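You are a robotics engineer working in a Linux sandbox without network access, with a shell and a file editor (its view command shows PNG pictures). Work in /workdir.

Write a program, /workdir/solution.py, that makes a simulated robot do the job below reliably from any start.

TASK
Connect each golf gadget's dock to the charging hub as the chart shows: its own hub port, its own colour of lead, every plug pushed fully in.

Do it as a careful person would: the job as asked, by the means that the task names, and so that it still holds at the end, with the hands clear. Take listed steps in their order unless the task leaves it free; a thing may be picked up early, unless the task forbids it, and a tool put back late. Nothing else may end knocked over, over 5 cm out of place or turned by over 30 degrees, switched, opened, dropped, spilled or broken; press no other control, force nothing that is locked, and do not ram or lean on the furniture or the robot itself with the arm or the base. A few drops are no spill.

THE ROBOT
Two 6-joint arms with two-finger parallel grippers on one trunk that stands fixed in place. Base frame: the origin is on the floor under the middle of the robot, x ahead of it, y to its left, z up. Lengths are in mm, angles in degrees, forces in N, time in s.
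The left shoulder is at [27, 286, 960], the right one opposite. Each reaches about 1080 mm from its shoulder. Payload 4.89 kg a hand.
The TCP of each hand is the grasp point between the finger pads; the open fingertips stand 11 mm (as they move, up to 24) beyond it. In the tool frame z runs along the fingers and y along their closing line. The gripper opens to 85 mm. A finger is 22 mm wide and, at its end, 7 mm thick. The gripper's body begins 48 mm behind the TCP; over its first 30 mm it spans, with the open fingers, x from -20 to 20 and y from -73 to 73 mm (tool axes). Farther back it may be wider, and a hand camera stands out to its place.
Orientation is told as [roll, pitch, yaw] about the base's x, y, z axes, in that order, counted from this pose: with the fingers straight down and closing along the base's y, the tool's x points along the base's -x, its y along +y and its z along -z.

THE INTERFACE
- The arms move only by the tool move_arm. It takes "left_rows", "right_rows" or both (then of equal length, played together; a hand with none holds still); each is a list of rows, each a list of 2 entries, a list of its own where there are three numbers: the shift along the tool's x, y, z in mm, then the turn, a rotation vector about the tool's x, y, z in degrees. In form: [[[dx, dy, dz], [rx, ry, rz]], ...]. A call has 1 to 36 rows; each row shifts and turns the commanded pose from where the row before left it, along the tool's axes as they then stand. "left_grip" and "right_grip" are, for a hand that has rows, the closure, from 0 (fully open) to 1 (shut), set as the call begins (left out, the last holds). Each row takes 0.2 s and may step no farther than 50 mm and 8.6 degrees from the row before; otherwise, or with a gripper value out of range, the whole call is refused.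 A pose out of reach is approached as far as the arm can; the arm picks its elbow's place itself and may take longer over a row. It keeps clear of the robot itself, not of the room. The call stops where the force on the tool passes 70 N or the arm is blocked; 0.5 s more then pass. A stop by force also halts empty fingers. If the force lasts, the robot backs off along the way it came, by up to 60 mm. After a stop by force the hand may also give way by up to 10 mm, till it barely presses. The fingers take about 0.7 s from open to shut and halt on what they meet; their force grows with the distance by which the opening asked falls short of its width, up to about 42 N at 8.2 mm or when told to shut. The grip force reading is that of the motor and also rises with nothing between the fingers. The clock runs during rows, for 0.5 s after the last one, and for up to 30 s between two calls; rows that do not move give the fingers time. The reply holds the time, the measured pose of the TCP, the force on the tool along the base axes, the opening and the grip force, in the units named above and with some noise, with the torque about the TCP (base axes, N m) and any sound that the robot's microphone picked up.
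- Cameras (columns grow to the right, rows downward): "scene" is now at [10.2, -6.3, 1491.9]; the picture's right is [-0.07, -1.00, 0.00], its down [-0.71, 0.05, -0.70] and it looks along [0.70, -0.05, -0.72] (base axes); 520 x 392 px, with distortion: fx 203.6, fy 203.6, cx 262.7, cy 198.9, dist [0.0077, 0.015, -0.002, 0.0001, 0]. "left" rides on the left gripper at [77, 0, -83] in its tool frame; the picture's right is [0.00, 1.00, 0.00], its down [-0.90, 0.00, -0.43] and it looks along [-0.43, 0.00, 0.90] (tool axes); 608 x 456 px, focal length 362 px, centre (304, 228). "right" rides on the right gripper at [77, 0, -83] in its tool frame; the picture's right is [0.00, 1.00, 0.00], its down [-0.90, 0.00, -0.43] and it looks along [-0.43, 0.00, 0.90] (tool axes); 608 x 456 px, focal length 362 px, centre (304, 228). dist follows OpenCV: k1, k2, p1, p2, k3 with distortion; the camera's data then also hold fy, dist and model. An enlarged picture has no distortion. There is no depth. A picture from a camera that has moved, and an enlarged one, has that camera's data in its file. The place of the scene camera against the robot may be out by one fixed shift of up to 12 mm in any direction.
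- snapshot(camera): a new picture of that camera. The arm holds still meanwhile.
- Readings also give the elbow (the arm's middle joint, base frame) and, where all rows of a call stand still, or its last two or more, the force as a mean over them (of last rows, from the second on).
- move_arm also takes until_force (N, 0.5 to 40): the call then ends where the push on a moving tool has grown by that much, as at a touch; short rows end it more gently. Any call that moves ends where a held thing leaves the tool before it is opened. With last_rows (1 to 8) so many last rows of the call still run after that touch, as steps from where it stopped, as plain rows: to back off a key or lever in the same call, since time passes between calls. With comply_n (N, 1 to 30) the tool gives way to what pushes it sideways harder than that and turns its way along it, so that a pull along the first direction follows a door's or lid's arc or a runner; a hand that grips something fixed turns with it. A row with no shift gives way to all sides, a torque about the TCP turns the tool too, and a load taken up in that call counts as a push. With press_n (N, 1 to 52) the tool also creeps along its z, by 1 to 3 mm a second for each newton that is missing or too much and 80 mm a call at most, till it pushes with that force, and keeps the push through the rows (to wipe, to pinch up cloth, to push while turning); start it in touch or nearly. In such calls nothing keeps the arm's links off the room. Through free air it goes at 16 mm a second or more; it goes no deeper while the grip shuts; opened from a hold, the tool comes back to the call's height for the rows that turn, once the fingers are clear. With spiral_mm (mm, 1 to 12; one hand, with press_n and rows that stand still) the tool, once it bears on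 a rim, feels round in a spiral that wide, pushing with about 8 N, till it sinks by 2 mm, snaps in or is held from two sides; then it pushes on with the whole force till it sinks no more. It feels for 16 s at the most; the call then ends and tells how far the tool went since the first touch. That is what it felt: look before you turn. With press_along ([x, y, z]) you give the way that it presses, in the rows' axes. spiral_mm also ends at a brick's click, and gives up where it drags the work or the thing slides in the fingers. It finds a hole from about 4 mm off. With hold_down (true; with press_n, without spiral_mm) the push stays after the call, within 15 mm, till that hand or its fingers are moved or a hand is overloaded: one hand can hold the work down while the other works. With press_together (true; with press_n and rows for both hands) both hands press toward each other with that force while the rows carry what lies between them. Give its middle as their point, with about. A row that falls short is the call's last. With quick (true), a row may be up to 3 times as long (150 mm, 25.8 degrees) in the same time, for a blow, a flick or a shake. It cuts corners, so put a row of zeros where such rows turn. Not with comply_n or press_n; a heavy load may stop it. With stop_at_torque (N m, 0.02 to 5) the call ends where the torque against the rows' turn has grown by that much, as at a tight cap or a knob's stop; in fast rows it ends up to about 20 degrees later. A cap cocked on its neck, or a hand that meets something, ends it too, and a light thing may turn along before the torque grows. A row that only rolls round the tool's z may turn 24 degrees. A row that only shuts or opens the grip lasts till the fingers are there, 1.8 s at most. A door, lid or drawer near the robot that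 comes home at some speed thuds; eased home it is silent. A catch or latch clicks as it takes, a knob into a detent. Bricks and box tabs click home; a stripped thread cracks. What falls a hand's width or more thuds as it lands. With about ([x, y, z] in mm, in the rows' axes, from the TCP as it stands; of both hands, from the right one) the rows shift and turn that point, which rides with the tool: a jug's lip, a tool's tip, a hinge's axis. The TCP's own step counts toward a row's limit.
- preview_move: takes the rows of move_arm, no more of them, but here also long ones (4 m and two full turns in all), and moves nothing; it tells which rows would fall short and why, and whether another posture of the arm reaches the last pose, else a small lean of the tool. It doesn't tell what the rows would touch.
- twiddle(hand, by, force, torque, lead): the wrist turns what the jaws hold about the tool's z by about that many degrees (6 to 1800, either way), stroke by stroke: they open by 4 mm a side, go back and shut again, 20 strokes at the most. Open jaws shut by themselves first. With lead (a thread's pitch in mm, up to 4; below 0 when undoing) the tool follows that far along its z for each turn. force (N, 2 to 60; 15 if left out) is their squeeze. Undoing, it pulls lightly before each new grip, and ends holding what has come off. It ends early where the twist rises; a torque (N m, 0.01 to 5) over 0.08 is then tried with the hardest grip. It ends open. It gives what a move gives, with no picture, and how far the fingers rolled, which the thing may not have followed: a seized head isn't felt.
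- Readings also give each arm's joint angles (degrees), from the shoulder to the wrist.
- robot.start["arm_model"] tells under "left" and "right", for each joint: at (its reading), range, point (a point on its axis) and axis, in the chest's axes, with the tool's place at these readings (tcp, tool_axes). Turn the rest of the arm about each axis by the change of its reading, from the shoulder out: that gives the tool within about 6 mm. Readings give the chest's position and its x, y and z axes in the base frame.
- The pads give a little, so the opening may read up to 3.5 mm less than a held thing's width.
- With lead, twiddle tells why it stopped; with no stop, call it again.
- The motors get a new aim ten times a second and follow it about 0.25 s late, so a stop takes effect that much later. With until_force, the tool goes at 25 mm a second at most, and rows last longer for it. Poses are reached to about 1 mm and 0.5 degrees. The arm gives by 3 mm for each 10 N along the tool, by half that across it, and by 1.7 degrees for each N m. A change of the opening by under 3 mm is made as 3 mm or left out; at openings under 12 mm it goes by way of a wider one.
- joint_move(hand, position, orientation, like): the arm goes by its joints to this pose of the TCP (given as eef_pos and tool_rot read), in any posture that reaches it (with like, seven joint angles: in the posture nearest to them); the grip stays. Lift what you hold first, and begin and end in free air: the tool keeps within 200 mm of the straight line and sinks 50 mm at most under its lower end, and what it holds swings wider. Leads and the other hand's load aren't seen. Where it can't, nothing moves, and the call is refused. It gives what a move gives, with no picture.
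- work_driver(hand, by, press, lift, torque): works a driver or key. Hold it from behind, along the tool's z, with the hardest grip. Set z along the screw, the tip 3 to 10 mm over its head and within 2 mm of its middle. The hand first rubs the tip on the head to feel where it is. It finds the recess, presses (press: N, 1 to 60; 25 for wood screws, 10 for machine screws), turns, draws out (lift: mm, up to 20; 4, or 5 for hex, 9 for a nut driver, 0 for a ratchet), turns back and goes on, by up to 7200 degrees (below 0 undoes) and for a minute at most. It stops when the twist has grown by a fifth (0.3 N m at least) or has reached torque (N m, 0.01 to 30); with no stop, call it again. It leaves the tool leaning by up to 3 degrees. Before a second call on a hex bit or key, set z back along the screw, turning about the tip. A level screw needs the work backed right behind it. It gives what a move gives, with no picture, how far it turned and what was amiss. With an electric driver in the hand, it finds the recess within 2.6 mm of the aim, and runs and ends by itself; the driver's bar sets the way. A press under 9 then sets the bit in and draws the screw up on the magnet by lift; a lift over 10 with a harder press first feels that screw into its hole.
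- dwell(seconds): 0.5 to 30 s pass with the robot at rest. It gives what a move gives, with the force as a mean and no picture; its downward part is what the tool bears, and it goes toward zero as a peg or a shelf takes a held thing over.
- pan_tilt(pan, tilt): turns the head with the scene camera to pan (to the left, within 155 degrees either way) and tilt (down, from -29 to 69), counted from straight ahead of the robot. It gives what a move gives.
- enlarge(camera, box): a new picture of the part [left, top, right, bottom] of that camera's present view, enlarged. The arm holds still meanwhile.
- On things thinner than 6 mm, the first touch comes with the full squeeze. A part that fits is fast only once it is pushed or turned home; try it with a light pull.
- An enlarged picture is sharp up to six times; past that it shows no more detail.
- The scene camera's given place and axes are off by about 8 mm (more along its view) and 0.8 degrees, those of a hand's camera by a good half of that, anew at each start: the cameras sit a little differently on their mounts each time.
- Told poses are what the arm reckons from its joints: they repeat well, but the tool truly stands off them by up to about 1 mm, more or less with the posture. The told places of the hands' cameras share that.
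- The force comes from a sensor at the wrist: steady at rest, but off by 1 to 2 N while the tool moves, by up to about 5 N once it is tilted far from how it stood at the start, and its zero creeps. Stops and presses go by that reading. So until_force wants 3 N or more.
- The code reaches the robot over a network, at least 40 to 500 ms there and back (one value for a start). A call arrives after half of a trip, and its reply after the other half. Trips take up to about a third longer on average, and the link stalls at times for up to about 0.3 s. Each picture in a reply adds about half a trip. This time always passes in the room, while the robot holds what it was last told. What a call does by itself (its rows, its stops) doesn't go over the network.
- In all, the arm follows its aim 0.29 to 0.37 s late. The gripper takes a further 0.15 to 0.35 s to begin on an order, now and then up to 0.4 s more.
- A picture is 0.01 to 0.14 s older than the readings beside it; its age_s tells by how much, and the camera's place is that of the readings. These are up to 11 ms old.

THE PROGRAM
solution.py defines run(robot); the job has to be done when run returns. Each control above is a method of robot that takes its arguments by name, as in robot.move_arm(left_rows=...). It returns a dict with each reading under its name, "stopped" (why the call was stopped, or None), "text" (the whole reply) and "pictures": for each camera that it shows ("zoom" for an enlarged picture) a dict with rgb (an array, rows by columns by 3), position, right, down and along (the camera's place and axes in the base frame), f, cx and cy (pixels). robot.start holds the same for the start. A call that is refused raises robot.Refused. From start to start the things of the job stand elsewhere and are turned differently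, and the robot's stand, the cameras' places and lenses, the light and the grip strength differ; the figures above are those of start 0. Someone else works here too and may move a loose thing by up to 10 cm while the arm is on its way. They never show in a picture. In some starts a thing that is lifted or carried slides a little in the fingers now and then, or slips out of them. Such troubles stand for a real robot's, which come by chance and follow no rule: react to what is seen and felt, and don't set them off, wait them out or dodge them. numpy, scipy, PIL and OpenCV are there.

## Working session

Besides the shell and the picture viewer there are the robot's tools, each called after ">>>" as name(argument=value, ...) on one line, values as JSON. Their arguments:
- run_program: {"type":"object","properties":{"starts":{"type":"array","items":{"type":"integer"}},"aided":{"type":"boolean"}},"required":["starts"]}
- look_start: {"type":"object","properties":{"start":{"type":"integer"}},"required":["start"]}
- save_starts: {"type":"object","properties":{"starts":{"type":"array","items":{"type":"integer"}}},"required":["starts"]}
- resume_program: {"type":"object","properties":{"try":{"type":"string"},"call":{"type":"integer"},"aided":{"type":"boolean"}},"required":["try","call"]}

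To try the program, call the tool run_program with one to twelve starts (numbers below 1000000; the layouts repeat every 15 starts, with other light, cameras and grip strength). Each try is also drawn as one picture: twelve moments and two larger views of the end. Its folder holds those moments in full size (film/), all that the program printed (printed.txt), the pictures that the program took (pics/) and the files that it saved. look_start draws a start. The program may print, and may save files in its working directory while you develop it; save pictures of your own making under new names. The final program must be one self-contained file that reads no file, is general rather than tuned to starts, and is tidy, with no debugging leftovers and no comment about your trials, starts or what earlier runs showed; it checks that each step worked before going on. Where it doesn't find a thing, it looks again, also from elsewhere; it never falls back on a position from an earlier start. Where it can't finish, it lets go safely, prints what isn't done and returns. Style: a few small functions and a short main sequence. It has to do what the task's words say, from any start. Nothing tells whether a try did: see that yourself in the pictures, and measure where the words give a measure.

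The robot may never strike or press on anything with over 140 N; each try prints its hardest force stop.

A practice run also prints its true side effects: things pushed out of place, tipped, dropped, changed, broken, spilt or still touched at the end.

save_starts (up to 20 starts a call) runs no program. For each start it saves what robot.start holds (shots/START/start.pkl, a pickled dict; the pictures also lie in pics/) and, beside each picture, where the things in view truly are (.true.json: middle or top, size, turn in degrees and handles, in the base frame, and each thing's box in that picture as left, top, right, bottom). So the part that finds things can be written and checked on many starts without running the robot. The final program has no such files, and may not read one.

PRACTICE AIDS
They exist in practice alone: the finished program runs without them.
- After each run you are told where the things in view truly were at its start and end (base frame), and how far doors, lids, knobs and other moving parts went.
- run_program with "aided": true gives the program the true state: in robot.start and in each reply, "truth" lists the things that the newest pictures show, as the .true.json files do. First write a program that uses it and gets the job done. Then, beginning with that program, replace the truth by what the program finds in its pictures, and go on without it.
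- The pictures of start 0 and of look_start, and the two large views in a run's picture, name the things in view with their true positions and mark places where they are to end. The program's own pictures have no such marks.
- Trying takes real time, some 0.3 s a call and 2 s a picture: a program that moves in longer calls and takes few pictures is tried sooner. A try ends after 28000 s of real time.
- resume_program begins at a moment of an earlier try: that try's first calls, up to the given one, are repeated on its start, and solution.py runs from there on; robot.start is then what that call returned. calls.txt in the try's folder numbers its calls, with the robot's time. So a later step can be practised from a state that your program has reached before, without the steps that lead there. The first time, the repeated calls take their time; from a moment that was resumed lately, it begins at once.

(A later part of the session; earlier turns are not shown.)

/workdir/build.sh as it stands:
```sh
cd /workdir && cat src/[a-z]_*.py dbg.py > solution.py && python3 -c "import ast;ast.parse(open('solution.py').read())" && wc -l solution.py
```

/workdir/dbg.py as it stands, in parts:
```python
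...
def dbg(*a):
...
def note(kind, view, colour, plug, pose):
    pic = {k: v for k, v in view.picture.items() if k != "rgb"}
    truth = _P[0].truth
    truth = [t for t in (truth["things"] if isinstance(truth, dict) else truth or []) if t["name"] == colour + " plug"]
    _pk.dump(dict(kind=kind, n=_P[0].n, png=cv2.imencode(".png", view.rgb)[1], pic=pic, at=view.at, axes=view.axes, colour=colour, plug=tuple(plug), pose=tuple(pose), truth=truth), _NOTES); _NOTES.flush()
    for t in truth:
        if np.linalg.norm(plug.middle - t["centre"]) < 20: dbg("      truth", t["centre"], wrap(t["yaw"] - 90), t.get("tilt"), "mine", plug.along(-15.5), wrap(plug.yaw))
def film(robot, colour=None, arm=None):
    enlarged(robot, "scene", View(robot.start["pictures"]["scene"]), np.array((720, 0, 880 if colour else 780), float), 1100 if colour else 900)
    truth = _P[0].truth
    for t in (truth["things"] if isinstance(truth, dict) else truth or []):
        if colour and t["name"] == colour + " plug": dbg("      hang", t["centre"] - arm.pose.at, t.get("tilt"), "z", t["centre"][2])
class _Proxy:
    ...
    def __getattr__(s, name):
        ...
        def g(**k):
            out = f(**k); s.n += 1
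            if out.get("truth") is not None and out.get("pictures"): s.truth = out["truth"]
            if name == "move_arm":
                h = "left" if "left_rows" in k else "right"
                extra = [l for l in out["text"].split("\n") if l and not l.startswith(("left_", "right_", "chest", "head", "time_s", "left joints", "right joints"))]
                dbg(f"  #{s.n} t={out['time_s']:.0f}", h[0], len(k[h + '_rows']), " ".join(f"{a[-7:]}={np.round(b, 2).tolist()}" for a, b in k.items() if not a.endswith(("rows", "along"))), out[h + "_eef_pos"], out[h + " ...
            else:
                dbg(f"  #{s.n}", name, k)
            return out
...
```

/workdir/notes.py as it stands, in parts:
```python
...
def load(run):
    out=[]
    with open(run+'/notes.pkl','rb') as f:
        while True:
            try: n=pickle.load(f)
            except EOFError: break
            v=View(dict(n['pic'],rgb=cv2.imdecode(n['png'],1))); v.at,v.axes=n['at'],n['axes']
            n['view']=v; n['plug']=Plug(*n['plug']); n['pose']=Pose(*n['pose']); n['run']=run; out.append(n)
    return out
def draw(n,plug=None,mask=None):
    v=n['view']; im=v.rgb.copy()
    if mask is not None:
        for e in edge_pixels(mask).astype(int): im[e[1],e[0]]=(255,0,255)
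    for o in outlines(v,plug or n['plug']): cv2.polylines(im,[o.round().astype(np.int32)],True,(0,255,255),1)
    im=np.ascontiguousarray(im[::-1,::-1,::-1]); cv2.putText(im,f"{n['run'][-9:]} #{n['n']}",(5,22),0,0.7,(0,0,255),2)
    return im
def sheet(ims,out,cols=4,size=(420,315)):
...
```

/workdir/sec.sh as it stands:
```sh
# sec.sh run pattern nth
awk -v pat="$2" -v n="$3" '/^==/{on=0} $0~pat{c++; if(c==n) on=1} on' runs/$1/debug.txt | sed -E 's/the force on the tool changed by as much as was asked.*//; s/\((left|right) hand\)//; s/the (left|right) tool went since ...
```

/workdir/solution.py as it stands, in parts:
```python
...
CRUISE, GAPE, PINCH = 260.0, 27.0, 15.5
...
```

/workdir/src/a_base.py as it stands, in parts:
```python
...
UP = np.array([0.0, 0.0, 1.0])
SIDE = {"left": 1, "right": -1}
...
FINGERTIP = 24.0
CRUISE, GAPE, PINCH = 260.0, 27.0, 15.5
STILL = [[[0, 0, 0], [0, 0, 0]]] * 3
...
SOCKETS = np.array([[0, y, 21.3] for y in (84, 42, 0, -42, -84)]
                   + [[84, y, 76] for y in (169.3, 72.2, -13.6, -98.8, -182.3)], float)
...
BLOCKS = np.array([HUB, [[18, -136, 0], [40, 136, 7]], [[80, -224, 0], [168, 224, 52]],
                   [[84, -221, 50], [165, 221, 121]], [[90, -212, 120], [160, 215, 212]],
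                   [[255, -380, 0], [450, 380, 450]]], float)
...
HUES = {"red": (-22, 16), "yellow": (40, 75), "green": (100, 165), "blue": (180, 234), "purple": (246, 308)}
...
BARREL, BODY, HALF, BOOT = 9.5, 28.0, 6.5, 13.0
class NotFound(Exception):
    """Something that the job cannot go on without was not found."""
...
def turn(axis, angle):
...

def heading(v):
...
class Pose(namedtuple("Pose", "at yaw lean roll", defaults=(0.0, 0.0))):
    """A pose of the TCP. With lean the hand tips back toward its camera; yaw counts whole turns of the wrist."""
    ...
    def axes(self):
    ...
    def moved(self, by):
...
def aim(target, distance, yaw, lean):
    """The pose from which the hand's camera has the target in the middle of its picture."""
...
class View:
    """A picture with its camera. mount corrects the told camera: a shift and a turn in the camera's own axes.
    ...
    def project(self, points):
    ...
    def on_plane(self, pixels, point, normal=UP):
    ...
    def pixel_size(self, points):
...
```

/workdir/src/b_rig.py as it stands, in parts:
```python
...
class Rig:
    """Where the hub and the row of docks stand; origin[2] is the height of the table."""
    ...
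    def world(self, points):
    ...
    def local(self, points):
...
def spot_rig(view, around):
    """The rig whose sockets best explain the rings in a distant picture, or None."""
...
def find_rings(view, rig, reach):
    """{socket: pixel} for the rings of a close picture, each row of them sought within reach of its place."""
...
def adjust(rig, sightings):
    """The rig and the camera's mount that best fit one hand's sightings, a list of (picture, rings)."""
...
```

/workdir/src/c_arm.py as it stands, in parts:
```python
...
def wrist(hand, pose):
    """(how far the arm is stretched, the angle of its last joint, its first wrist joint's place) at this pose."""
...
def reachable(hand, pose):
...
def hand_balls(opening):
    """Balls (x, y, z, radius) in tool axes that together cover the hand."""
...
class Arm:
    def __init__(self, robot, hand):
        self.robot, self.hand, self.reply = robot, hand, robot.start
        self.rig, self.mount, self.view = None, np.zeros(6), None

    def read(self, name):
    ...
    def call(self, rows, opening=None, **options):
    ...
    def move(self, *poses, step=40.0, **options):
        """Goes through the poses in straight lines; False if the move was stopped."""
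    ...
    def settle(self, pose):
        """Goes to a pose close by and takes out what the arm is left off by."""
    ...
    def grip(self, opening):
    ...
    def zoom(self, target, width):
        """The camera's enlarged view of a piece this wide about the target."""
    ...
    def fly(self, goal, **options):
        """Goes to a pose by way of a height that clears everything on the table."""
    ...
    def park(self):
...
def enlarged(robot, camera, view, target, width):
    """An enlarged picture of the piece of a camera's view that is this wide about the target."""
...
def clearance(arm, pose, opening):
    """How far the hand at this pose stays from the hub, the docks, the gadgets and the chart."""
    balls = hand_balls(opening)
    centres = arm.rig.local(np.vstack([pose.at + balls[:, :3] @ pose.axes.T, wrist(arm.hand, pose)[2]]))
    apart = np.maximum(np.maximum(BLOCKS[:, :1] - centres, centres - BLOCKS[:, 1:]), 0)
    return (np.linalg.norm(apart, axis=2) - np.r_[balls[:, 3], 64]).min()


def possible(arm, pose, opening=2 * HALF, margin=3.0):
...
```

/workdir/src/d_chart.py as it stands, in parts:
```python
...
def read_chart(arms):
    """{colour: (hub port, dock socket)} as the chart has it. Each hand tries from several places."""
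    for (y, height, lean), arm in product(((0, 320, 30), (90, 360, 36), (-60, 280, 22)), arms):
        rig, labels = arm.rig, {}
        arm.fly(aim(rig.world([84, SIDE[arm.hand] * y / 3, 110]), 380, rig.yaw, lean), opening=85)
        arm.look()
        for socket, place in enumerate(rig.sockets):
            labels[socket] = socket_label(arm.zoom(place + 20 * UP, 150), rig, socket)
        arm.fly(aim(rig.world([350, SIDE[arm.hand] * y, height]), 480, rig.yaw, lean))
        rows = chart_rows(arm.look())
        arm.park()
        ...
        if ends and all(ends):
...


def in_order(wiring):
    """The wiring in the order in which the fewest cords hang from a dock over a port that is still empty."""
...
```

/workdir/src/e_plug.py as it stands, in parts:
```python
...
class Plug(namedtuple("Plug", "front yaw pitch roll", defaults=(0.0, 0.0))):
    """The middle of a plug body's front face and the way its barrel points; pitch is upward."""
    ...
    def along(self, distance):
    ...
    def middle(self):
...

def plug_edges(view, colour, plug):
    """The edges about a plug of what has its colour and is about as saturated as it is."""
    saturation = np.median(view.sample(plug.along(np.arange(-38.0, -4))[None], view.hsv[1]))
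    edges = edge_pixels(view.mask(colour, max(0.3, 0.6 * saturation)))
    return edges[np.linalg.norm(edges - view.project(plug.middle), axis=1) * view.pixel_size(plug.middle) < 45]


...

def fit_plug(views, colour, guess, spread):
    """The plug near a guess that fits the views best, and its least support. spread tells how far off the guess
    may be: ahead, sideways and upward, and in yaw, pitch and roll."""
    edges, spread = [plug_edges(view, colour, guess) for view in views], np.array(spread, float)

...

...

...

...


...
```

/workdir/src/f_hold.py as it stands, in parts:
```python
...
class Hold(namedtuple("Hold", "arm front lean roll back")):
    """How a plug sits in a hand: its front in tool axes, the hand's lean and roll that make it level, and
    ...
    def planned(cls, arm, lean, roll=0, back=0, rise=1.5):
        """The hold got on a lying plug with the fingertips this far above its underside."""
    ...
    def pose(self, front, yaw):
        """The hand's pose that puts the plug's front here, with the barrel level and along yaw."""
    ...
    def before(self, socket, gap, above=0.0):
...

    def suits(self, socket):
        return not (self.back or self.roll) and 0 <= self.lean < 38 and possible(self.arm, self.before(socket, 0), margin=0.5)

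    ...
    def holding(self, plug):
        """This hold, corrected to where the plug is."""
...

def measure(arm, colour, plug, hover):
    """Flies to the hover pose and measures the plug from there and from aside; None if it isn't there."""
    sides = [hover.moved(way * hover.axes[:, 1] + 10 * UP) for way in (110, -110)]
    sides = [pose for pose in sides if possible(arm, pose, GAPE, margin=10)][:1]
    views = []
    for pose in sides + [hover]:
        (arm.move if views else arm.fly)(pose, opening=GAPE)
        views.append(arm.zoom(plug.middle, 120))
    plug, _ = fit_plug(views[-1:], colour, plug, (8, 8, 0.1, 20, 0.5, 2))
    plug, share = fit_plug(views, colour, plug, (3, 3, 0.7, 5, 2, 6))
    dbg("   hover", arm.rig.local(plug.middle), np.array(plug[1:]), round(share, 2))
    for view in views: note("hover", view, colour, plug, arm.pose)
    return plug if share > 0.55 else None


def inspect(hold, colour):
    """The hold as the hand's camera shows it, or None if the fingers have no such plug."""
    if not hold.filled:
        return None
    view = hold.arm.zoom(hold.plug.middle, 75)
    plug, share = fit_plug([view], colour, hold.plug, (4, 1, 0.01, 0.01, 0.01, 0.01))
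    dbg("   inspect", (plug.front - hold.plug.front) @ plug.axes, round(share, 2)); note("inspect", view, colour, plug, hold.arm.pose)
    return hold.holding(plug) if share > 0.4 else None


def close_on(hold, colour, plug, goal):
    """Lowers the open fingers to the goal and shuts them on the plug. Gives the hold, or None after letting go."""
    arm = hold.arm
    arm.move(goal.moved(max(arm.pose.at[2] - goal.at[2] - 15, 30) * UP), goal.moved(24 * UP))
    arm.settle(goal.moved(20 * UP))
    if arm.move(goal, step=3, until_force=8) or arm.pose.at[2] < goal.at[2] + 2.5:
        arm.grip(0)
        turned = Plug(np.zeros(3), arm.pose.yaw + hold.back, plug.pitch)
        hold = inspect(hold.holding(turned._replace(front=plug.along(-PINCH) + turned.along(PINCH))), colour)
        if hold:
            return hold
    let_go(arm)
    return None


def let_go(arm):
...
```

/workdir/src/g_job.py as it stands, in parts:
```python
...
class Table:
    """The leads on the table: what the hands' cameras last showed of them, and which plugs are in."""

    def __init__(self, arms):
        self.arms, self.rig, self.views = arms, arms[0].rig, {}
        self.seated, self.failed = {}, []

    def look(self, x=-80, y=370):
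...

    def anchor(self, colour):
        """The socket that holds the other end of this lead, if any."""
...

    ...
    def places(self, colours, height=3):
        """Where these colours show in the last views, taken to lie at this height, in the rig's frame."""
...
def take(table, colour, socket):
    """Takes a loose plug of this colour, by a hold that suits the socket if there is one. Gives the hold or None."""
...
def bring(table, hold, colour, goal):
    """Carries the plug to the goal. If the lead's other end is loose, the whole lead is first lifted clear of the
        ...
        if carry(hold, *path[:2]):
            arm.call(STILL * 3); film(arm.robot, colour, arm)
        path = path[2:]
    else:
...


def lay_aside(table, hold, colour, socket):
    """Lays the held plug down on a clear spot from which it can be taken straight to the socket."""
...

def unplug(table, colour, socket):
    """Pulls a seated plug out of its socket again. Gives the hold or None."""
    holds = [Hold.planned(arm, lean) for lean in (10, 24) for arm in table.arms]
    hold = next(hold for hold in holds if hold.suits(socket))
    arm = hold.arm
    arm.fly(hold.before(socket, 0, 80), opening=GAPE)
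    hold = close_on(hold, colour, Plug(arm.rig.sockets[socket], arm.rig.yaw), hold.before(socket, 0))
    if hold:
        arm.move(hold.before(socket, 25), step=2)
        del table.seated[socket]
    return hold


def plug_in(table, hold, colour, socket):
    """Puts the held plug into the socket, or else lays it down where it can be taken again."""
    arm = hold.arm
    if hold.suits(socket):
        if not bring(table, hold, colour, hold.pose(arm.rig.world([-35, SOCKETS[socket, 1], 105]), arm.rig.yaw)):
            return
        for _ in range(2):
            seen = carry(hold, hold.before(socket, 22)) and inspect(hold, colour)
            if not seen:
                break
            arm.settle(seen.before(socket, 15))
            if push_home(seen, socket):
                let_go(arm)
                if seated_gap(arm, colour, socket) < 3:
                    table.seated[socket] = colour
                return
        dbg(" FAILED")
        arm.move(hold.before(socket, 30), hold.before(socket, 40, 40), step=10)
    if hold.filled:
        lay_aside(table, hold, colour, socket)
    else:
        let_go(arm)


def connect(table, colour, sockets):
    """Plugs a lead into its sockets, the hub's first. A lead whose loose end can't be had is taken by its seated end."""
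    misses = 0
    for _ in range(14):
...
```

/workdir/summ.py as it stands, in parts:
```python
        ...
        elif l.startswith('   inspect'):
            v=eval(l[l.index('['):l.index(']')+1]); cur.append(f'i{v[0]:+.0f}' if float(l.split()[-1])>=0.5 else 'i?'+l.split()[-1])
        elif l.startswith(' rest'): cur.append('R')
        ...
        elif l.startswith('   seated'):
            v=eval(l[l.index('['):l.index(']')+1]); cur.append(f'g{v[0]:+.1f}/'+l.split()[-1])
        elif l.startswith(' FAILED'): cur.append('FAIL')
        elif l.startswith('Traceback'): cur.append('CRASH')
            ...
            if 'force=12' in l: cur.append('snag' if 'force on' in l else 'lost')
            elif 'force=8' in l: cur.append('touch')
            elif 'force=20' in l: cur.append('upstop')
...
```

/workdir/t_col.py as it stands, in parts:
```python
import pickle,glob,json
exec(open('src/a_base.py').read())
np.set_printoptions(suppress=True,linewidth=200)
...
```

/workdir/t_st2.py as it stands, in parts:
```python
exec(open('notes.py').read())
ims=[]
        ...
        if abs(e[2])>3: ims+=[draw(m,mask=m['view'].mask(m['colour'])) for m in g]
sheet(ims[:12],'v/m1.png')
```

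```bash
cd /workdir && python3 - <<'EOF'
def sub(p,*pairs):
    s=open(p).read()
    for a,b in zip(pairs[::2],pairs[1::2]):
        assert s.count(a)==1,(p,a,s.count(a))
        s=s.replace(a,b)
    open(p,'w').write(s)
sub('src/a_base.py',"CRUISE, GAPE, PINCH = 260.0, 27.0, 15.5","CRUISE, GAPE, PINCH = 260.0, 27.0, 16.5")
sub('src/c_arm.py',
'''    def __init__(self, robot, hand):
        self.robot, self.hand, self.reply = robot, hand, robot.start
''','''    """One arm, with the rig as its own camera and joints place it. Both arms share seated, {socket: colour}."""

    def __init__(self, robot, hand, seated):
        self.robot, self.hand, self.seated, self.reply = robot, hand, seated, robot.start
''',
'''    """How far the hand at this pose stays from the hub, the docks, the gadgets and the chart."""
    balls = hand_balls(opening)
''','''    """How far the hand at this pose stays from the hub, the docks, the gadgets, the chart and the seated plugs."""
    balls = hand_balls(opening)
    blocks = np.vstack([BLOCKS, SOCKETS[list(arm.seated), None] + [[-BODY - BOOT - 5, -HALF, -HALF], [0, HALF, HALF]]])
''',
"np.maximum(np.maximum(BLOCKS[:, :1] - centres, centres - BLOCKS[:, 1:]), 0)","np.maximum(np.maximum(blocks[:, :1] - centres, centres - blocks[:, 1:]), 0)")
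sub('src/e_plug.py',
'''def plug_edges(view, colour, plug):
    """The edges about a plug of what has its colour and is about as saturated as it is."""
''','''def plug_edges(view, colour, plug, upto):
    """The edges of what has the plug's colour and is about as saturated, about the plug and upto so far along it."""
''',
'''    return edges[np.linalg.norm(edges - view.project(plug.middle), axis=1) * view.pixel_size(plug.middle) < 45]
''','''    places = (view.on_plane(edges, plug.middle) - plug.front) @ plug.axes
    return edges[(np.linalg.norm(places + [BODY / 2, 0, 0], axis=1) < 48) & (places[:, 0] < upto)]
''',
"def fit_plug(views, colour, guess, spread):","def fit_plug(views, colour, guess, spread, upto=BODY):",
"plug_edges(view, colour, guess) for view","plug_edges(view, colour, guess, upto) for view")
s=open('src/f_hold.py').read()
head=s[:s.index("def measure(")]
open('src/f_hold.py','w').write(head+'''def measure(arm, colour, plug, hover):
    """Flies to the hover pose and measures the plug from there and from aside; None if it isn't there."""
    sides = (hover.moved(way * hover.axes[:, 1] + lift * UP) for lift, way in product((10, 70, 130), (110, -110)))
    side = next((pose for pose in sides if possible(arm, pose, GAPE, margin=20)), hover.moved(100 * UP))
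    arm.fly(side, opening=GAPE)
    views = [arm.zoom(plug.middle, 120)]
    arm.move(hover.moved(max(side.at[2] - hover.at[2] - 10, 0) * UP), hover)
    views.append(arm.zoom(plug.middle, 120))
    plug, _ = fit_plug(views[1:], colour, plug, (8, 8, 0.1, 20, 0.5, 2))
    plug, share = fit_plug(views, colour, plug, (3, 3, 0.7, 5, 2, 6))
    dbg("   hover", arm.rig.local(plug.middle), np.array(plug[1:]), round(share, 2))
    for view in views: note("hover", view, colour, plug, arm.pose)
    plug = plug._replace(pitch=plug.pitch + PITCH_BIAS)
    on_table = arm.rig.world([0, 0, HALF + abs(11 * plug.axes[2, 0])])
    if plug.middle[2] < on_table[2] + 1.2:
        plug = plug._replace(front=plug.front - plug.middle + views[1].on_plane(views[1].project(plug.middle), on_table))
    return plug if share > 0.55 else None


def inspect(hold, colour):
    """The hold as the hand's camera shows it, or None if the fingers have no such plug."""
    if not hold.filled:
        return None
    view = hold.arm.zoom(hold.plug.middle, 75)
    plug, share = fit_plug([view], colour, hold.plug, (4, 1, 0.01, 0.01, 0.01, 0.01))
    dbg("   inspect", (plug.front - hold.plug.front) @ plug.axes, round(share, 2)); note("inspect", view, colour, plug, hold.arm.pose)
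    return hold.holding(plug) if share > 0.4 else None


def close_on(hold, colour, plug, goal):
    """Lowers the open fingers to the goal and shuts them on the plug. Gives the hold, or None after letting go."""
    arm = hold.arm
    if arm.move(goal.moved(max(arm.pose.at[2] - goal.at[2] - 15, 30) * UP), goal.moved(22 * UP), step=10, until_force=10):
        arm.settle(goal.moved(20 * UP))
        if arm.move(goal, step=3, until_force=8) or arm.pose.at[2] < goal.at[2] + 2.5:
            arm.grip(0)
            turned = Plug(np.zeros(3), arm.pose.yaw + hold.back, plug.pitch)
            hold = inspect(hold.holding(turned._replace(front=plug.along(-PINCH) + turned.along(PINCH))), colour)
            if hold:
                return hold
    let_go(arm)
    return None


def let_go(arm):
    arm.grip(GAPE)
    back = -4 * turn("z", arm.pose.yaw)[:, 0]
    arm.move(arm.pose.moved(back + 3 * UP), arm.pose.moved(back + 55 * UP), until_force=20)


def carry(hold, *poses):
    """Moves with the plug, stopping if its cord snags; False if it did or if the plug is gone."""
    return hold.arm.move(*poses, step=20, until_force=12) and hold.filled


def push_home(hold, socket, shift):
    """Pushes the held plug at the socket before it, aiming off by shift; True once it has snapped in.
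    The hardest push is kept for a barrel that has sunk into the hole."""
    arm, rig = hold.arm, hold.arm.rig
    arm.settle(hold.before(socket, 15).moved(shift))
    arm.move(hold.before(socket, -4).moved(shift), step=1.2, until_force=6)
    heard, touch = arm.reply["text"], hold.plug.front
    for force in (20, 32, 46):
        sunk, gap = (hold.plug.front - touch) @ rig.inward, (rig.sockets[socket] - hold.plug.front) @ rig.inward
        dbg("   push", force, rig.local(hold.plug.front) - SOCKETS[socket])
        if gap > BARREL + 6 or not hold.filled or (force > 32 and sunk < 1.5 and gap > 4):
            break
        arm.call(STILL * 2, press_n=force, press_along=(rig.inward @ arm.pose.axes).tolist())
        if "snap" in heard + arm.reply["text"]:
            dbg("   snapped", force, rig.local(hold.plug.front) - SOCKETS[socket])
            return True
    arm.move(arm.pose.moved(-12 * rig.inward), step=2)
    return False


def is_home(arm, colour, socket):
    """Whether the hand's camera shows a plug of this colour fully in the socket. It goes by the plug's rear,
    since the glossy face mirrors its front."""
    home = Plug(arm.rig.sockets[socket], arm.rig.yaw)
    view = arm.zoom(home.middle, 100)
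    plug, share = fit_plug([view], colour, home, (3, 1, 0.01, 1, 0.5, 3), upto=-6)
    dbg("   seated", (plug.front - home.front) @ home.axes, round(share, 2)); note("seated", view, colour, plug, arm.pose)
    return share > 0.4 and np.linalg.norm(plug.front - home.front) < 3


''')
sub('src/a_base.py',"STILL = ","PITCH_BIAS = 1.3\nSTILL = ")
EOF
cat > t_seat.py <<'EOF'
from notes import *
for r in sorted(glob.glob('runs/011_start*')):
    o=[]
    for n in load(r):
        if n['kind']=='seated':
            # recover home from the log
            L=[l for l in open(r+'/debug.txt')]
            k=next(i for i,l in enumerate(L) if l.startswith(f"  #{n['n']} "))
            d=np.array(eval(L[k+1][L[k+1].index('['):L[k+1].index(']')+1])); p=n['plug']
            home=Plug(p.front-d,0.0)
            q,s=fit_plug([n['view']],n['colour'],home,(3,1,0.01,1,0.5,3),upto=-6)
            q2,s2=fit_plug([n['view']],n['colour'],Plug(home.front+[4,0,0],0.0),(3,1,0.01,1,0.5,3),upto=-6)
            o.append(f"{d[0]:+.1f}>{(q.front-home.front)[0]:+.1f},{(q.front-home.front)[1]:+.1f}/{s:.2f}({(q2.front-home.front)[0]:+.1f})")
    print(r,' '.join(o))
EOF
python3 t_seat.py
```

```text
runs/011_start0 +3.3>+1.4,+0.3/0.70(+1.8) +1.5>+1.4,+0.6/0.67(+1.5) +2.9>+0.5,-0.1/0.71(+0.5) +1.8>+2.1,-0.6/0.66(+2.1) +3.3>+2.5,+0.2/0.68(+2.5) +1.3>+0.4,+0.7/0.69(+0.3) +2.9>+1.3,+0.4/0.69(+1.4) +1.2>+1.8,-0.3/0.68(+2.0) +5.2>+2.4,+0.1/0.66(+2.5) +1.5>+1.5,+0.2/0.67(+1.5)
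runs/011_start11 +0.5>+0.7,+0.0/0.69(+0.8) +1.5>+1.5,+0.2/0.68(+1.6) +0.2>+0.6,+0.1/0.70(+0.7) +1.7>+1.3,-0.2/0.68(+1.3) +0.2>+1.1,+0.3/0.71(+1.3) +1.1>+0.9,+0.1/0.68(+0.9) +5.3>+1.5,+0.7/0.68(+1.4) +6.7>+1.5,-0.2/0.67(+1.5) +0.5>+2.2,-0.0/0.65(+2.3) +1.1>+1.2,+0.9/0.68(+1.0)
runs/011_start14 +4.8>+0.7,+0.1/0.71(+1.4) +0.9>+0.7,-0.6/0.70(+0.7) +2.8>+2.1,+0.1/0.67(+2.2) +1.7>+1.7,-0.8/0.65(+1.7) -0.3>+1.0,-0.1/0.71(+1.1) +0.2>+0.0,+0.3/0.68(+0.0) +3.5>+2.4,-0.3/0.65(+2.4) +0.1>+1.9,+0.1/0.69(+2.1) +1.0>+1.4,-0.9/0.67(+1.4) +0.9>+2.7,-0.0/0.65(+2.8) +1.8>+6.7,+3.2/0.36(+5.3)
runs/011_start5 +0.2>+0.5,+0.3/0.70(+0.6) -0.2>-0.2,+0.4/0.70(-0.2) +2.8>+0.4,-0.2/0.71(+0.4) +1.8>+1.8,-0.5/0.67(+1.8) +3.3>+0.7,-0.2/0.72(+1.2) +0.9>+1.2,-0.3/0.61(+1.1) -0.1>+0.9,+0.0/0.71(+1.5) +0.8>+0.6,-0.4/0.69(+0.7) +0.4>+2.3,+0.3/0.67(+2.4) +1.5>+1.5,-0.4/0.66(+1.5)
runs/011_start7 +0.6>+1.9,-0.0/0.68(+1.8) +0.9>+0.9,+0.1/0.70(+0.9) +0.4>+0.3,+0.1/0.71(+0.4) +0.5>+0.1,-0.3/0.72(+0.9) +3.0>+1.9,+0.1/0.70(+1.8) +1.2>+1.1,+0.3/0.68(+1.1) +0.4>+2.2,+0.1/0.68(+2.3) +0.8>+0.9,-0.3/0.69(+0.8) +0.1>+1.9,+0.0/0.69(+1.9) +1.2>+0.9,+0.2/0.69(+1.0)
runs/011_start8 +2.2>+0.7,+0.0/0.72(+0.3) +1.2>+1.3,-0.3/0.68(+1.3) +2.4>-0.5,+0.1/0.72(-0.3) +0.6>+0.5,-0.9/0.69(+0.5) -0.6>+1.1,-0.1/0.68(+1.1) +0.6>+0.4,-0.1/0.69(+0.5) -0.0>+1.7,+0.2/0.69(+1.7) +0.7>+2.1,-4.5/0.06(+1.8) +0.1>+2.1,+0.3/0.67(+1.9) +1.4>+1.2,-0.6/0.68(+1.2)
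```

```bash
cd /workdir && cat > t_seat2.py <<'EOF'
from notes import *
ims=[]
for r,i in (('runs/011_start8',7),('runs/011_start14',10),('runs/011_start0',4),('runs/011_start0',3)):
    n=[n for n in load(r) if n['kind']=='seated'][i]
    L=[l for l in open(r+'/debug.txt')]
    k=next(i for i,l in enumerate(L) if l.startswith(f"  #{n['n']} "))
    d=np.array(eval(L[k+1][L[k+1].index('['):L[k+1].index(']')+1])); p=n['plug']
    home=Plug(p.front-d,0.0)
    q,s=fit_plug([n['view']],n['colour'],home,(3,1,0.01,1,0.5,3),upto=-6); print(q,s)
    v=n['view']; v.rgb=v.rgb.copy(); v.hsv
    for e in plug_edges(v,n['colour'],home,-6).astype(int): v.rgb[e[1],e[0]]=(255,255,0)
    ims.append(draw(n,q))
sheet(ims,'v/m1.png',2,(608,456))
EOF
python3 t_seat2.py
```

```text
Plug(front=array([826.51, -58.92, 813.48]), yaw=np.float64(1.826072189041898), pitch=np.float64(-0.079266024807262), roll=np.float64(5.830236544382449)) 0.05785123966942149
Plug(front=array([831.16, 119.06, 815.03]), yaw=np.float64(1.4636583271140842), pitch=np.float64(-0.045463478622516346), roll=np.float64(-7.444400097803036)) 0.359375
Plug(front=array([741.84, -39.55, 761.8 ]), yaw=np.float64(0.2307076496914336), pitch=np.float64(-0.015242965418452), roll=np.float64(-0.177531871164834)) 0.6811594202898551
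Plug(front=array([ 826.93, -138.6 ,  814.95]), yaw=np.float64(-0.6093435534056708), pitch=np.float64(-0.042493359830989445), roll=np.float64(-1.1507495740407978)) 0.65625
```

View /workdir/v/m1.png

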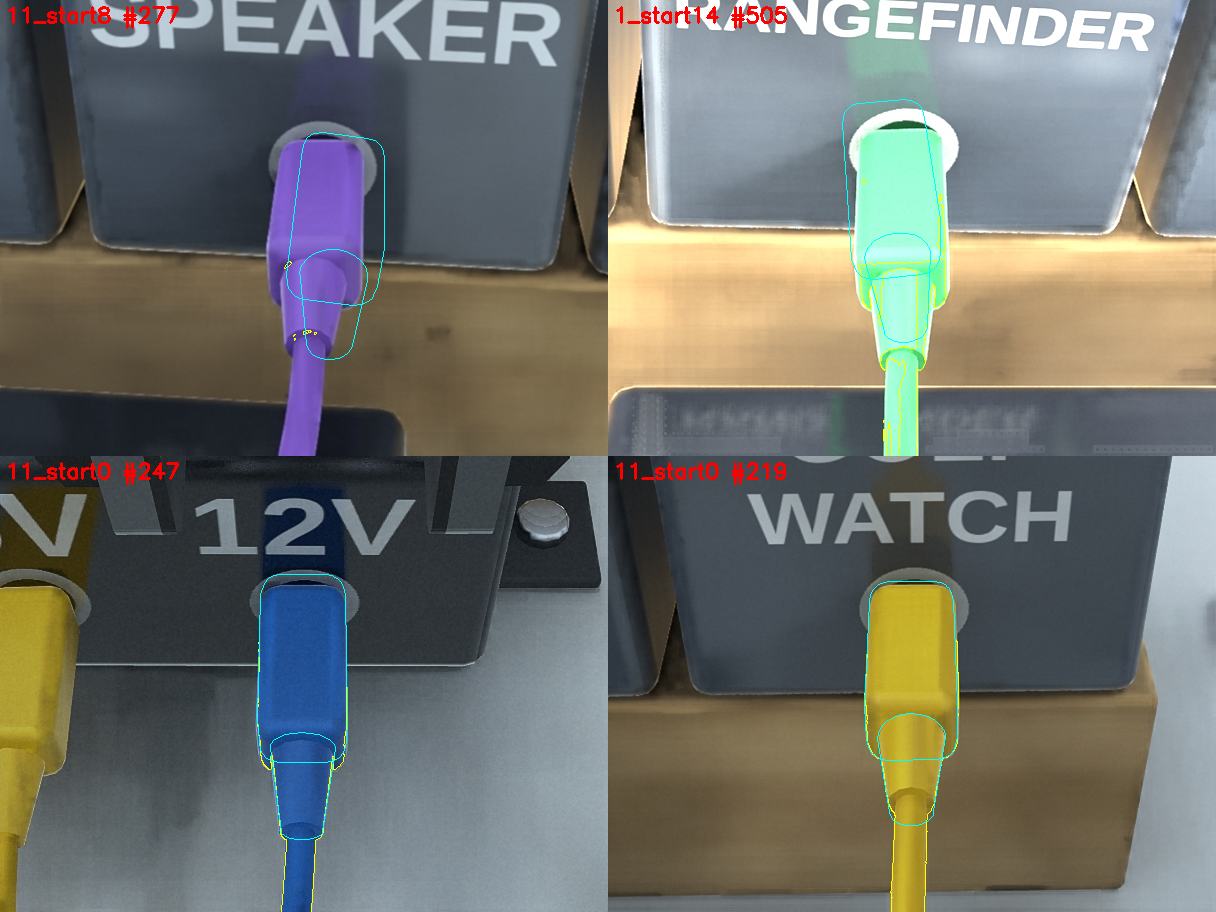

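```bash
cd /workdir && python3 - <<'EOF'
def sub(p,*pairs):
    s=open(p).read()
    for a,b in zip(pairs[::2],pairs[1::2]):
        assert s.count(a)==1,(p,a,s.count(a))
        s=s.replace(a,b)
    open(p,'w').write(s)
sub('src/f_hold.py',"    return share > 0.4 and np.linalg.norm(plug.front - home.front) < 3\n",
"    depth, aside, _ = (plug.front - home.front) @ home.axes\n    return share > 0.4 and -1.5 < depth < 6 and abs(aside) < 3\n",
"    def suits(self, socket):\n        return not (self.back or self.roll) and 0 <= self.lean < 38 and possible(self.arm, self.before(socket, 0), margin=0.5)",
"    def suits(self, socket, margin=0.5):\n        return not (self.back or self.roll) and 0 <= self.lean < 38 and possible(self.arm, self.before(socket, 0), margin=margin)")
sub('src/a_base.py',"PITCH_BIAS = 1.3\n","PITCH_BIAS = 1.3\nPROBES = ((0, 0), (0, 2.7), (0, -2.7), (2.5, 0), (-2.5, 0), (0, 5.4), (0, -5.4))\n")
s=open('src/g_job.py').read()
sub('src/g_job.py',
'''    """The leads on the table: what the hands' cameras last showed of them, and which plugs are in."""

    def __init__(self, arms):
        self.arms, self.rig, self.views = arms, arms[0].rig, {}
        self.seated, self.failed = {}, []
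''','''    """The leads on the table: what the hands' cameras last showed of them, which plugs are in, which sockets may
    hold a plug that isn't fully in, and where a grasp has failed."""

    def __init__(self, arms):
        self.arms, self.rig, self.seated = arms, arms[0].rig, arms[0].seated
        self.views, self.doubtful, self.failed = {}, set(), []
''',
'''    def anchor(self, colour):''','''    def check(self, sockets):
        """Looks at these seated plugs from several sides; those that never show as fully in become doubtful."""
        unseen = set(sockets)
        for (y, lean), arm in product(((0, 0), (110, 8), (50, 20)), self.arms):
            if unseen:
                arm.fly(aim(arm.rig.world([80, SIDE[arm.hand] * y, 76]), 290, arm.rig.yaw, lean), opening=85)
                unseen = {socket for socket in unseen if not is_home(arm, self.seated[socket], socket)}
                arm.park()
        dbg(" checked", sorted(sockets), "unseen", unseen)
        for socket in unseen:
            del self.seated[socket]
        self.doubtful |= unseen

    def anchor(self, colour):''')
s=open('src/g_job.py').read()
s=s[:s.index("def unplug(")]+'''def unplug(table, colour, socket):
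    """Draws the plug out of this socket, if there is one. Gives the hold or None."""
    table.doubtful.discard(socket)
    seated = table.seated.pop(socket, None)
    holds = [Hold.planned(arm, lean) for lean in (10, 24) for arm in table.arms]
    hold = next(hold for hold in holds if hold.suits(socket))
    arm, rig = hold.arm, hold.arm.rig
    plug = Plug(rig.sockets[socket], rig.yaw)
    plug = measure(arm, colour, plug, hold.before(socket, 0, 80)) or plug
    hold = close_on(hold, colour, plug, hold.pose(plug.front, rig.yaw))
    if hold and arm.move(arm.pose.moved(-25 * rig.inward), step=2) and hold.filled:
        return hold
    let_go(arm)
    if seated:
        table.seated[socket] = seated
    return None


def plug_in(table, hold, colour, socket):
    """Puts the held plug into the socket, or else lays it down where it can be taken again."""
    arm, rig = hold.arm, hold.arm.rig
    if hold.suits(socket):
        if not bring(table, hold, colour, hold.pose(rig.world([-35, SOCKETS[socket, 1], 105]), rig.yaw)):
            return
        for left, up in PROBES:
            seen = carry(hold, hold.before(socket, 22)) and inspect(hold, colour)
            if not seen or not seen.suits(socket, -1):
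                break
            hold = seen
            if push_home(hold, socket, left * rig.left + up * UP):
                let_go(arm)
                table.seated[socket] = colour
                if not is_home(arm, colour, socket):
                    arm.park()
                    table.check([socket])
                return
        dbg(" FAILED")
        arm.move(hold.before(socket, 30), hold.before(socket, 40, 40), step=10, until_force=25)
    if hold.filled:
        lay_aside(table, hold, colour, socket)
    else:
        let_go(arm)


def connect(table, colour, sockets):
    """Plugs a lead into its sockets, the hub's first. A lead whose loose end can't be had is taken by its seated end."""
    misses = 0
    for _ in range(12):
        empty = [socket for socket in sockets if socket not in table.seated]
        if not empty:
            break
        socket = empty[0]
        dbg("==", colour, socket)
        if socket in table.doubtful:
            hold = unplug(table, colour, socket)
        elif misses >= 3 and len(empty) == 1:
            hold, socket, misses = unplug(table, colour, table.anchor(colour)), sockets[0], 0
        else:
            hold = take(table, colour, socket)
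            misses = 0 if hold else misses + 1
        if hold:
            plug_in(table, hold, colour, socket)
        for arm in table.arms:
            arm.park()


def clear_front(table, wiring):
    """Lays aside the leads that lie about the hub, where those connected before them would shut them in."""
    table.look(-80, 250)
    for colour, (port, _) in list(wiring.items())[1:]:
        x, y, _ = table.places([colour]).T
        dbg("in front", colour, np.sum((x < 75) & (abs(y) < 190)))
        if np.sum((x < 75) & (abs(y) < 190)) > 80:
            hold = take(table, colour, port) or take(table, colour, port)
            if hold:
                lay_aside(table, hold, colour, port)
            table.look(-80, 250)


def find_rig(robot, first):
    """The rig as the scene camera shows it; the head turns from place to place till it is found."""
    for x, y in ((800, 0), (800, 250), (800, -250), (600, 0), (1000, 0))[first:]:
        target = np.array([x, y, 800.0])
        robot.pan_tilt(pan=float(heading(target)), tilt=42)
        scene = View(robot.snapshot(camera="scene")["pictures"]["scene"])
        rig = spot_rig(View(enlarged(robot, "scene", scene, target, 800)), target)
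        if rig:
            return rig
    raise NotFound("the hub and the docks were not found")


def calibrate(arm, rig):
    """Lets a hand measure the rig and its own camera's mount from several sides; False if too few rings showed."""
    side, sightings = SIDE[arm.hand], []
    arm.rig, arm.mount = rig, np.zeros(6)
    for distance, yaw, lean, y in ((300, 0, 22, 0), (240, -35, 30, 40), (240, 35, 30, -20), (230, 0, 0, 0),
                                   (210, 0, 42, 50), (200, 0, 20, -50)):
        arm.move(aim(arm.rig.world([20, side * y, 25]), distance, arm.rig.yaw + side * yaw, lean), opening=85)
        view = arm.look()
        rig = arm.rig if sightings else spot_rig(view, arm.rig.world([40, 0, 50]))
        rings = rig and find_rings(view, rig, 12)
        if rings:
            sightings.append((view.picture, rings))
            arm.rig, arm.mount = adjust(rig, sightings)
    arm.park()
    dbg(arm.rig.origin, arm.rig.yaw, arm.mount, [len(rings) for _, rings in sightings])
    return sum(len(rings) for _, rings in sightings) >= 20


def survey(robot, arms):
    """Finds the hub and the docks with the arms out of the way, then measures them with each hand."""
    for first in range(3):
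        for arm in arms:
            arm.move(Pose(np.array([480.0, 600.0 * SIDE[arm.hand], 1080.0]), 0.0))
        rig = find_rig(robot, first)
        if all(calibrate(arm, rig) for arm in arms):
            return
    raise NotFound("the sockets could not be measured")


def stand_clear(arm):
    """Sets down whatever the hand still holds and takes it out of the way."""
    if arm.read("opening") < GAPE - 5:
        arm.move(arm.pose.moved(-500 * UP), step=15, until_force=6)
        let_go(arm)
    if arm.rig:
        arm.park()


def run(robot):
    seated = {}
    arms = [Arm(robot, hand, seated) for hand in SIDE]
    try:
        survey(robot, arms)
        wiring = in_order(read_chart(arms))
        dbg(wiring)
        table = Table(arms)
        clear_front(table, wiring)
        for _ in range(3):
            if len(seated) < len(SOCKETS):
                for colour, sockets in wiring.items():
                    connect(table, colour, sockets)
                    film(robot)
                table.check(list(seated))
    except (NotFound, robot.Refused) as trouble:
        print("Stopped:", trouble)
    for arm in arms:
        stand_clear(arm)
    undone = [colour for colour in HUES if list(seated.values()).count(colour) < 2]
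    print("Not connected: " + ", ".join(undone) if undone else "All leads are connected.")
'''
open('src/g_job.py','w').write(s)
sub('dbg.py','at=view.at, axes=view.axes,','at=view.at, axes=view.axes, white=view.white,',
'''    enlarged(robot, "scene", View(robot.start["pictures"]["scene"]), np.array((720, 0, 880 if colour else 780), float), 1100 if colour else 900)''',
'''    if colour: return
    enlarged(robot, "scene", View(_P[0].scene), np.array((720, 0, 780), float), 1000)''',
'''            if name == "move_arm":''','''            if name == "snapshot" and k["camera"] == "scene": s.scene = out["pictures"]["scene"]
            if name == "move_arm":''')
sub('notes.py',"v=View(dict(n['pic'],rgb=cv2.imdecode(n['png'],1)));","v=View(dict(n['pic'],rgb=cv2.imdecode(n['png'],1)),white=n.get('white'));")
sub('src/g_job.py',"            arm.call(STILL * 3); film(arm.robot, colour, arm)\n","            arm.call(STILL * 3)\n")
EOF
sed -n '/^def bring/,/^def unplug/p' src/g_job.py; sh build.sh
```

```text
def bring(table, hold, colour, goal):
    """Carries the plug to the goal. If the lead's other end is loose, the whole lead is first lifted clear of the
    table and that end is landed on a clear spot. False if the plug was lost, or snagged and was let go of."""
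    arm, rig, start = hold.arm, hold.arm.rig, hold.arm.pose
    if table.anchor(colour) is None:
        behind = -turn("z", goal.yaw + hold.back)[:, 0]
        for spot in table.clear_spots(colour, goal.at + 35 * behind, 320):
            landing = goal._replace(at=spot.along(BARREL) - SAG * behind + HANG * UP)
            if SIDE[arm.hand] * rig.local(spot.middle)[1] > 0 and possible(arm, landing.moved(35 * UP)):
                break
        dbg(" far", rig.local(spot.along(BARREL)), spot.yaw)
        path = [start.moved((CRUISE - 20) * UP), landing.moved(35 * UP), landing, goal]
        if carry(hold, *path[:2]):
            arm.call(STILL * 3)
        path = path[2:]
    else:
        x, y, _ = rig.local(start.at)
        path = [start.moved(25 * UP), start._replace(at=rig.world([-70, y if x > 0 else 0.8 * y, 115])), goal]
    if carry(hold, *path):
        return True
    if hold.filled:
        arm.move(start.moved(max(arm.pose.at[2] - start.at[2], 0) * UP), start, step=20, until_force=12)
    let_go(arm)
    return False


def lay_aside(table, hold, colour, socket):
    """Lays the held plug down on a clear spot from which it can be taken straight to the socket."""
    arm, rig, anchor = hold.arm, hold.arm.rig, table.anchor(colour)
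    origin = rig.world([60, SIDE[arm.hand] * 520, 0]) if anchor is None else rig.sockets[anchor] - 70 * rig.inward
    poses = (pose for spot in table.clear_spots(colour, origin, 290) for pose in hold.poses(spot.front, spot.yaw, GAPE)
             if plan_grasp(table.arms, spot, socket=socket))
    rest = next(poses, None)
    dbg(" rest", rest and rig.local(rest.at), rest and rest.yaw)
    if rest is None or bring(table, hold, colour, rest.moved(70 * UP)):
        arm.move(rest or arm.pose.moved(-150 * UP), step=8, until_force=6)
        let_go(arm)


def unplug(table, colour, socket):
1056 solution.py
```

```bash
cd /workdir && python3 - <<'EOF'
def sub(p,*pairs):
    s=open(p).read()
    for a,b in zip(pairs[::2],pairs[1::2]):
        assert s.count(a)==1,(p,a,s.count(a))
        s=s.replace(a,b)
    open(p,'w').write(s)
sub('src/g_job.py',
'''        path = [start.moved((CRUISE - 20) * UP), landing.moved(35 * UP), landing, goal]
        if carry(hold, *path[:2]):
            arm.call(STILL * 3)
        path = path[2:]
    else:
        x, y, _ = rig.local(start.at)
        path = [start.moved(25 * UP), start._replace(at=rig.world([-70, y if x > 0 else 0.8 * y, 115])), goal]
    if carry(hold, *path):
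        return True
''','''        hanging = carry(hold, start.moved((CRUISE - 20) * UP), landing.moved(35 * UP)) and arm.call(STILL * 3)
        arrived = hanging and carry(hold, landing, goal)
    else:
        x, y, _ = rig.local(start.at)
        arrived = carry(hold, start.moved(25 * UP), start._replace(at=rig.world([-70, y if x > 0 else 0.8 * y, 115])), goal)
    if arrived:
        return True
''',
'''    if hold and arm.move(arm.pose.moved(-25 * rig.inward), step=2) and hold.filled:
        return hold
    let_go(arm)
    if seated:
        table.seated[socket] = seated
    return None
''','''    if hold:
        arm.move(arm.pose.moved(-25 * rig.inward), step=2)
    elif seated:
        table.seated[socket] = seated
    return hold
''',
'''    holds = [Hold.planned(arm, lean) for lean in (10, 24) for arm in table.arms]
    hold = next(hold for hold in holds if hold.suits(socket))
''','''    hold = next((hold for hold in (Hold.planned(arm, lean) for lean in (10, 24) for arm in table.arms) if hold.suits(socket)), None)
    if hold is None:
        raise NotFound("no hand reaches a socket")
''')
EOF
sh build.sh; cat > t_suit.py <<'EOF'
from notes import *
class R: start={}
for org in ([740,44,740],[790,-56,740],[740,-56,740],[790,44,740]):
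    seated={}
    arms=[Arm(R,h,seated) for h in SIDE]
    for a in arms: a.rig=Rig(org,0.0)
    for s in range(10):
        seated.clear(); seated.update({k:'x' for k in range(10) if k!=s})
        print(s,[a.hand[0]+str(l) for a in arms for l in (2,10,24,32) if Hold.planned(a,l).suits(s)],end='; ')
    print()
    for a in arms:
        print([reachable(a.hand,aim(a.rig.world([80, SIDE[a.hand]*y, 76]), 290, 0, lean)) for y,lean in ((0,0),(110,8),(50,20))],[round(clearance(a,aim(a.rig.world([80, SIDE[a.hand]*y, 76]), 290, 0, lean),85)) for y,lean in ((0,0),(110,8),(50,20))],
          [(reachable(a.hand,p),round(clearance(a,p,85))) for y,h,lean in ((0, 320, 30), (90, 360, 36), (-60, 280, 22)) for p in [aim(a.rig.world([350, SIDE[a.hand]*y, h]), 480, 0, lean)]])
EOF
python3 t_suit.py
```

```text
1054 solution.py
0 ['l2', 'l10', 'l24', 'l32', 'r2', 'r10', 'r24', 'r32']; 1 ['l2', 'l10', 'l24', 'l32', 'r2', 'r10', 'r24', 'r32']; 2 ['l2', 'l10', 'l24', 'l32', 'r2', 'r10', 'r24', 'r32']; 3 ['l2', 'l10', 'l24', 'l32', 'r2', 'r10', 'r24', 'r32']; 4 ['l2', 'l10', 'l24', 'l32', 'r2', 'r10', 'r24', 'r32']; 5 ['l24', 'l32']; 6 ['l24', 'l32', 'r24', 'r32']; 7 ['l24', 'l32', 'r24', 'r32']; 8 ['l24', 'l32', 'r24', 'r32']; 9 ['r24', 'r32']; 
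[np.True_, np.True_, np.True_] [52, 70, 99] [(np.False_, 196), (np.True_, 220), (np.False_, 165)]
[np.True_, np.True_, np.True_] [52, 70, 99] [(np.False_, 196), (np.True_, 220), (np.False_, 165)]
0 ['l2', 'l10', 'l24', 'l32', 'r2', 'r10', 'r24', 'r32']; 1 ['l2', 'l10', 'l24', 'l32', 'r2', 'r10', 'r24', 'r32']; 2 ['l2', 'l10', 'l24', 'l32', 'r2', 'r10', 'r24', 'r32']; 3 ['l2', 'l10', 'l24', 'l32', 'r2', 'r10', 'r24', 'r32']; 4 ['l2', 'l10', 'l24', 'l32', 'r2', 'r10', 'r24', 'r32']; 5 ['l24', 'l32']; 6 ['l24', 'l32', 'r24', 'r32']; 7 ['l24', 'l32', 'r24', 'r32']; 8 ['l32', 'r24', 'r32']; 9 ['r24', 'r32']; 
[np.False_, np.True_, np.True_] [52, 70, 99] [(np.False_, 196), (np.False_, 220), (np.False_, 165)]
[np.True_, np.True_, np.True_] [52, 70, 99] [(np.False_, 196), (np.True_, 220), (np.False_, 165)]
0 ['l2', 'l10', 'l24', 'l32', 'r2', 'r10', 'r24', 'r32']; 1 ['l2', 'l10', 'l24', 'l32', 'r2', 'r10', 'r24', 'r32']; 2 ['l2', 'l10', 'l24', 'l32', 'r2', 'r10', 'r24', 'r32']; 3 ['l2', 'l10', 'l24', 'l32', 'r2', 'r10', 'r24', 'r32']; 4 ['l2', 'l10', 'l24', 'l32', 'r2', 'r10', 'r24', 'r32']; 5 ['l24', 'l32']; 6 ['l24', 'l32', 'r24', 'r32']; 7 ['l24', 'l32', 'r24', 'r32']; 8 ['l24', 'l32', 'r24', 'r32']; 9 ['r24', 'r32']; 
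[np.False_, np.True_, np.True_] [52, 70, 99] [(np.False_, 196), (np.True_, 220), (np.False_, 165)]
[np.True_, np.True_, np.True_] [52, 70, 99] [(np.False_, 196), (np.True_, 220), (np.False_, 165)]
0 ['l2', 'l10', 'l24', 'l32', 'r2', 'r10', 'r24', 'r32']; 1 ['l2', 'l10', 'l24', 'l32', 'r2', 'r10', 'r24', 'r32']; 2 ['l2', 'l10', 'l24', 'l32', 'r2', 'r10', 'r24', 'r32']; 3 ['l2', 'l10', 'l24', 'l32', 'r2', 'r10', 'r24', 'r32']; 4 ['l2', 'l10', 'l24', 'l32', 'r2', 'r10', 'r24', 'r32']; 5 ['l24', 'l32']; 6 ['l24', 'l32', 'r24', 'r32']; 7 ['l24', 'l32', 'r24', 'r32']; 8 ['l24', 'l32', 'r24', 'r32']; 9 ['r24', 'r32']; 
[np.True_, np.True_, np.True_] [52, 70, 99] [(np.False_, 196), (np.True_, 220), (np.False_, 165)]
[np.False_, np.True_, np.True_] [52, 70, 99] [(np.False_, 196), (np.False_, 220), (np.False_, 165)]
```

```bash
cd /workdir && cat > t_suit2.py <<'EOF'
from notes import *
class R: start={}
for org in ([740,44,740],[790,-56,740],[790,44,740]):
    arms=[Arm(R,h,{}) for h in SIDE]
    for a in arms:
        a.rig=Rig(org,0.0)
        st=lambda p: round(wrist(a.hand,p)[0])
        print([st(aim(a.rig.world([80, SIDE[a.hand]*y, 76]), 280, 0, lean)) for y,lean in ((20,8),(120,8),(60,22))],
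          [st(aim(a.rig.world([350, SIDE[a.hand]*y, h]), 560, 0, lean)) for y,h,lean in ((20, 310, 38), (110, 350, 42), (60, 270, 32))],
          [st(aim(a.rig.world([84, SIDE[a.hand]*y/3, 110]), 380, 0, lean-10)) for y,h,lean in ((20, 310, 38), (110, 350, 42), (60, 270, 32))],
          [st(aim(a.rig.world([20, SIDE[a.hand] * y, 25]), d, SIDE[a.hand] * yaw, lean)) for d,yaw,lean,y in ((300, 0, 22, 0), (240, -35, 30, 40), (240, 35, 30, -20), (230, 0, 0, 0),(210, 0, 42, 50), (200, 0, 20, -50))],
          [st(Pose(a.rig.world([x, y * SIDE[a.hand], 320]), 0.0)) for x,y in ((-80, 370), (-120, 180), (0, 470), (-190, 330),(-80,250))])
EOF
python3 t_suit2.py
```

```text
[683, 644, 571] [683, 629, 707] [539, 492, 578] [531, 470, 636, 685, 468, 615] [593, 588, 668, 506, 604]
[727, 678, 617] [727, 666, 745] [593, 546, 628] [587, 510, 700, 731, 523, 670] [599, 617, 662, 519, 625]
[773, 726, 664] [764, 702, 783] [635, 588, 670] [632, 561, 742, 778, 570, 716] [643, 660, 706, 560, 669]
[721, 684, 609] [710, 658, 736] [569, 522, 609] [564, 513, 665, 723, 505, 649] [636, 625, 713, 545, 644]
[726, 688, 614] [715, 662, 741] [575, 529, 615] [571, 517, 672, 729, 511, 656] [636, 628, 711, 546, 646]
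[767, 721, 657] [757, 697, 778] [627, 581, 663] [624, 555, 734, 772, 562, 709] [642, 656, 706, 557, 666]
```

```bash
cd /workdir && python3 - <<'EOF'
def sub(p,*pairs):
    s=open(p).read()
    for a,b in zip(pairs[::2],pairs[1::2]):
        assert s.count(a)==1,(p,a,s.count(a))
        s=s.replace(a,b)
    open(p,'w').write(s)
sub('src/g_job.py',"((0, 0), (110, 8), (50, 20))","((20, 8), (120, 8), (60, 22))","76]), 290,","76]), 280,")
sub('src/d_chart.py',"((0, 320, 30), (90, 360, 36), (-60, 280, 22))","((20, 310, 38), (110, 350, 42), (60, 270, 32))",
"380, rig.yaw, lean), opening=85)\n        arm.look()\n","380, rig.yaw, lean - 12), opening=85)\n","480, rig.yaw, lean","560, rig.yaw, lean")
EOF
sed -i 's/T\x27 if l.endswith/T\x27 if l.endswith/' summ.py; python3 - <<'EOF'
s=open('/workdir/summ.py').read()
s=s.replace("elif l.startswith(' FAILED')","elif l.startswith(' checked'): cur.append('CHK'+l.split('unseen')[1].strip().replace('set()',''))\n        elif l.startswith(' FAILED')")
s=s.replace("cur.append(f'g{v[0]:+.1f}/'+l.split()[-1])","cur.append(f'g{v[0]:+.1f}/'+l.split()[-1]) if not(0<=v[0]<3.5 and float(l.split()[-1])>=0.6) else None")
s=s.replace("elif 'force=8' in l: cur.append('touch')","elif 'force=8' in l or 'force=10' in l: cur.append('touch')")
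s=s.replace("cur.append(f'i{v[0]:+.0f}' if float(l.split()[-1])>=0.5 else 'i?'+l.split()[-1])","(cur.append(f'i{v[0]:+.0f}' if float(l.split()[-1])>=0.5 else 'i?'+l.split()[-1]) if abs(v[0])>2.4 or float(l.split()[-1])<0.5 else None)")
open('/workdir/summ.py','w').write(s)
EOF
sh build.sh; git add -A src dbg.py; git commit -qm "plain press, chart, check"
```

```text
1053 solution.py
bash: git: command not found
bash: git: command not found
```

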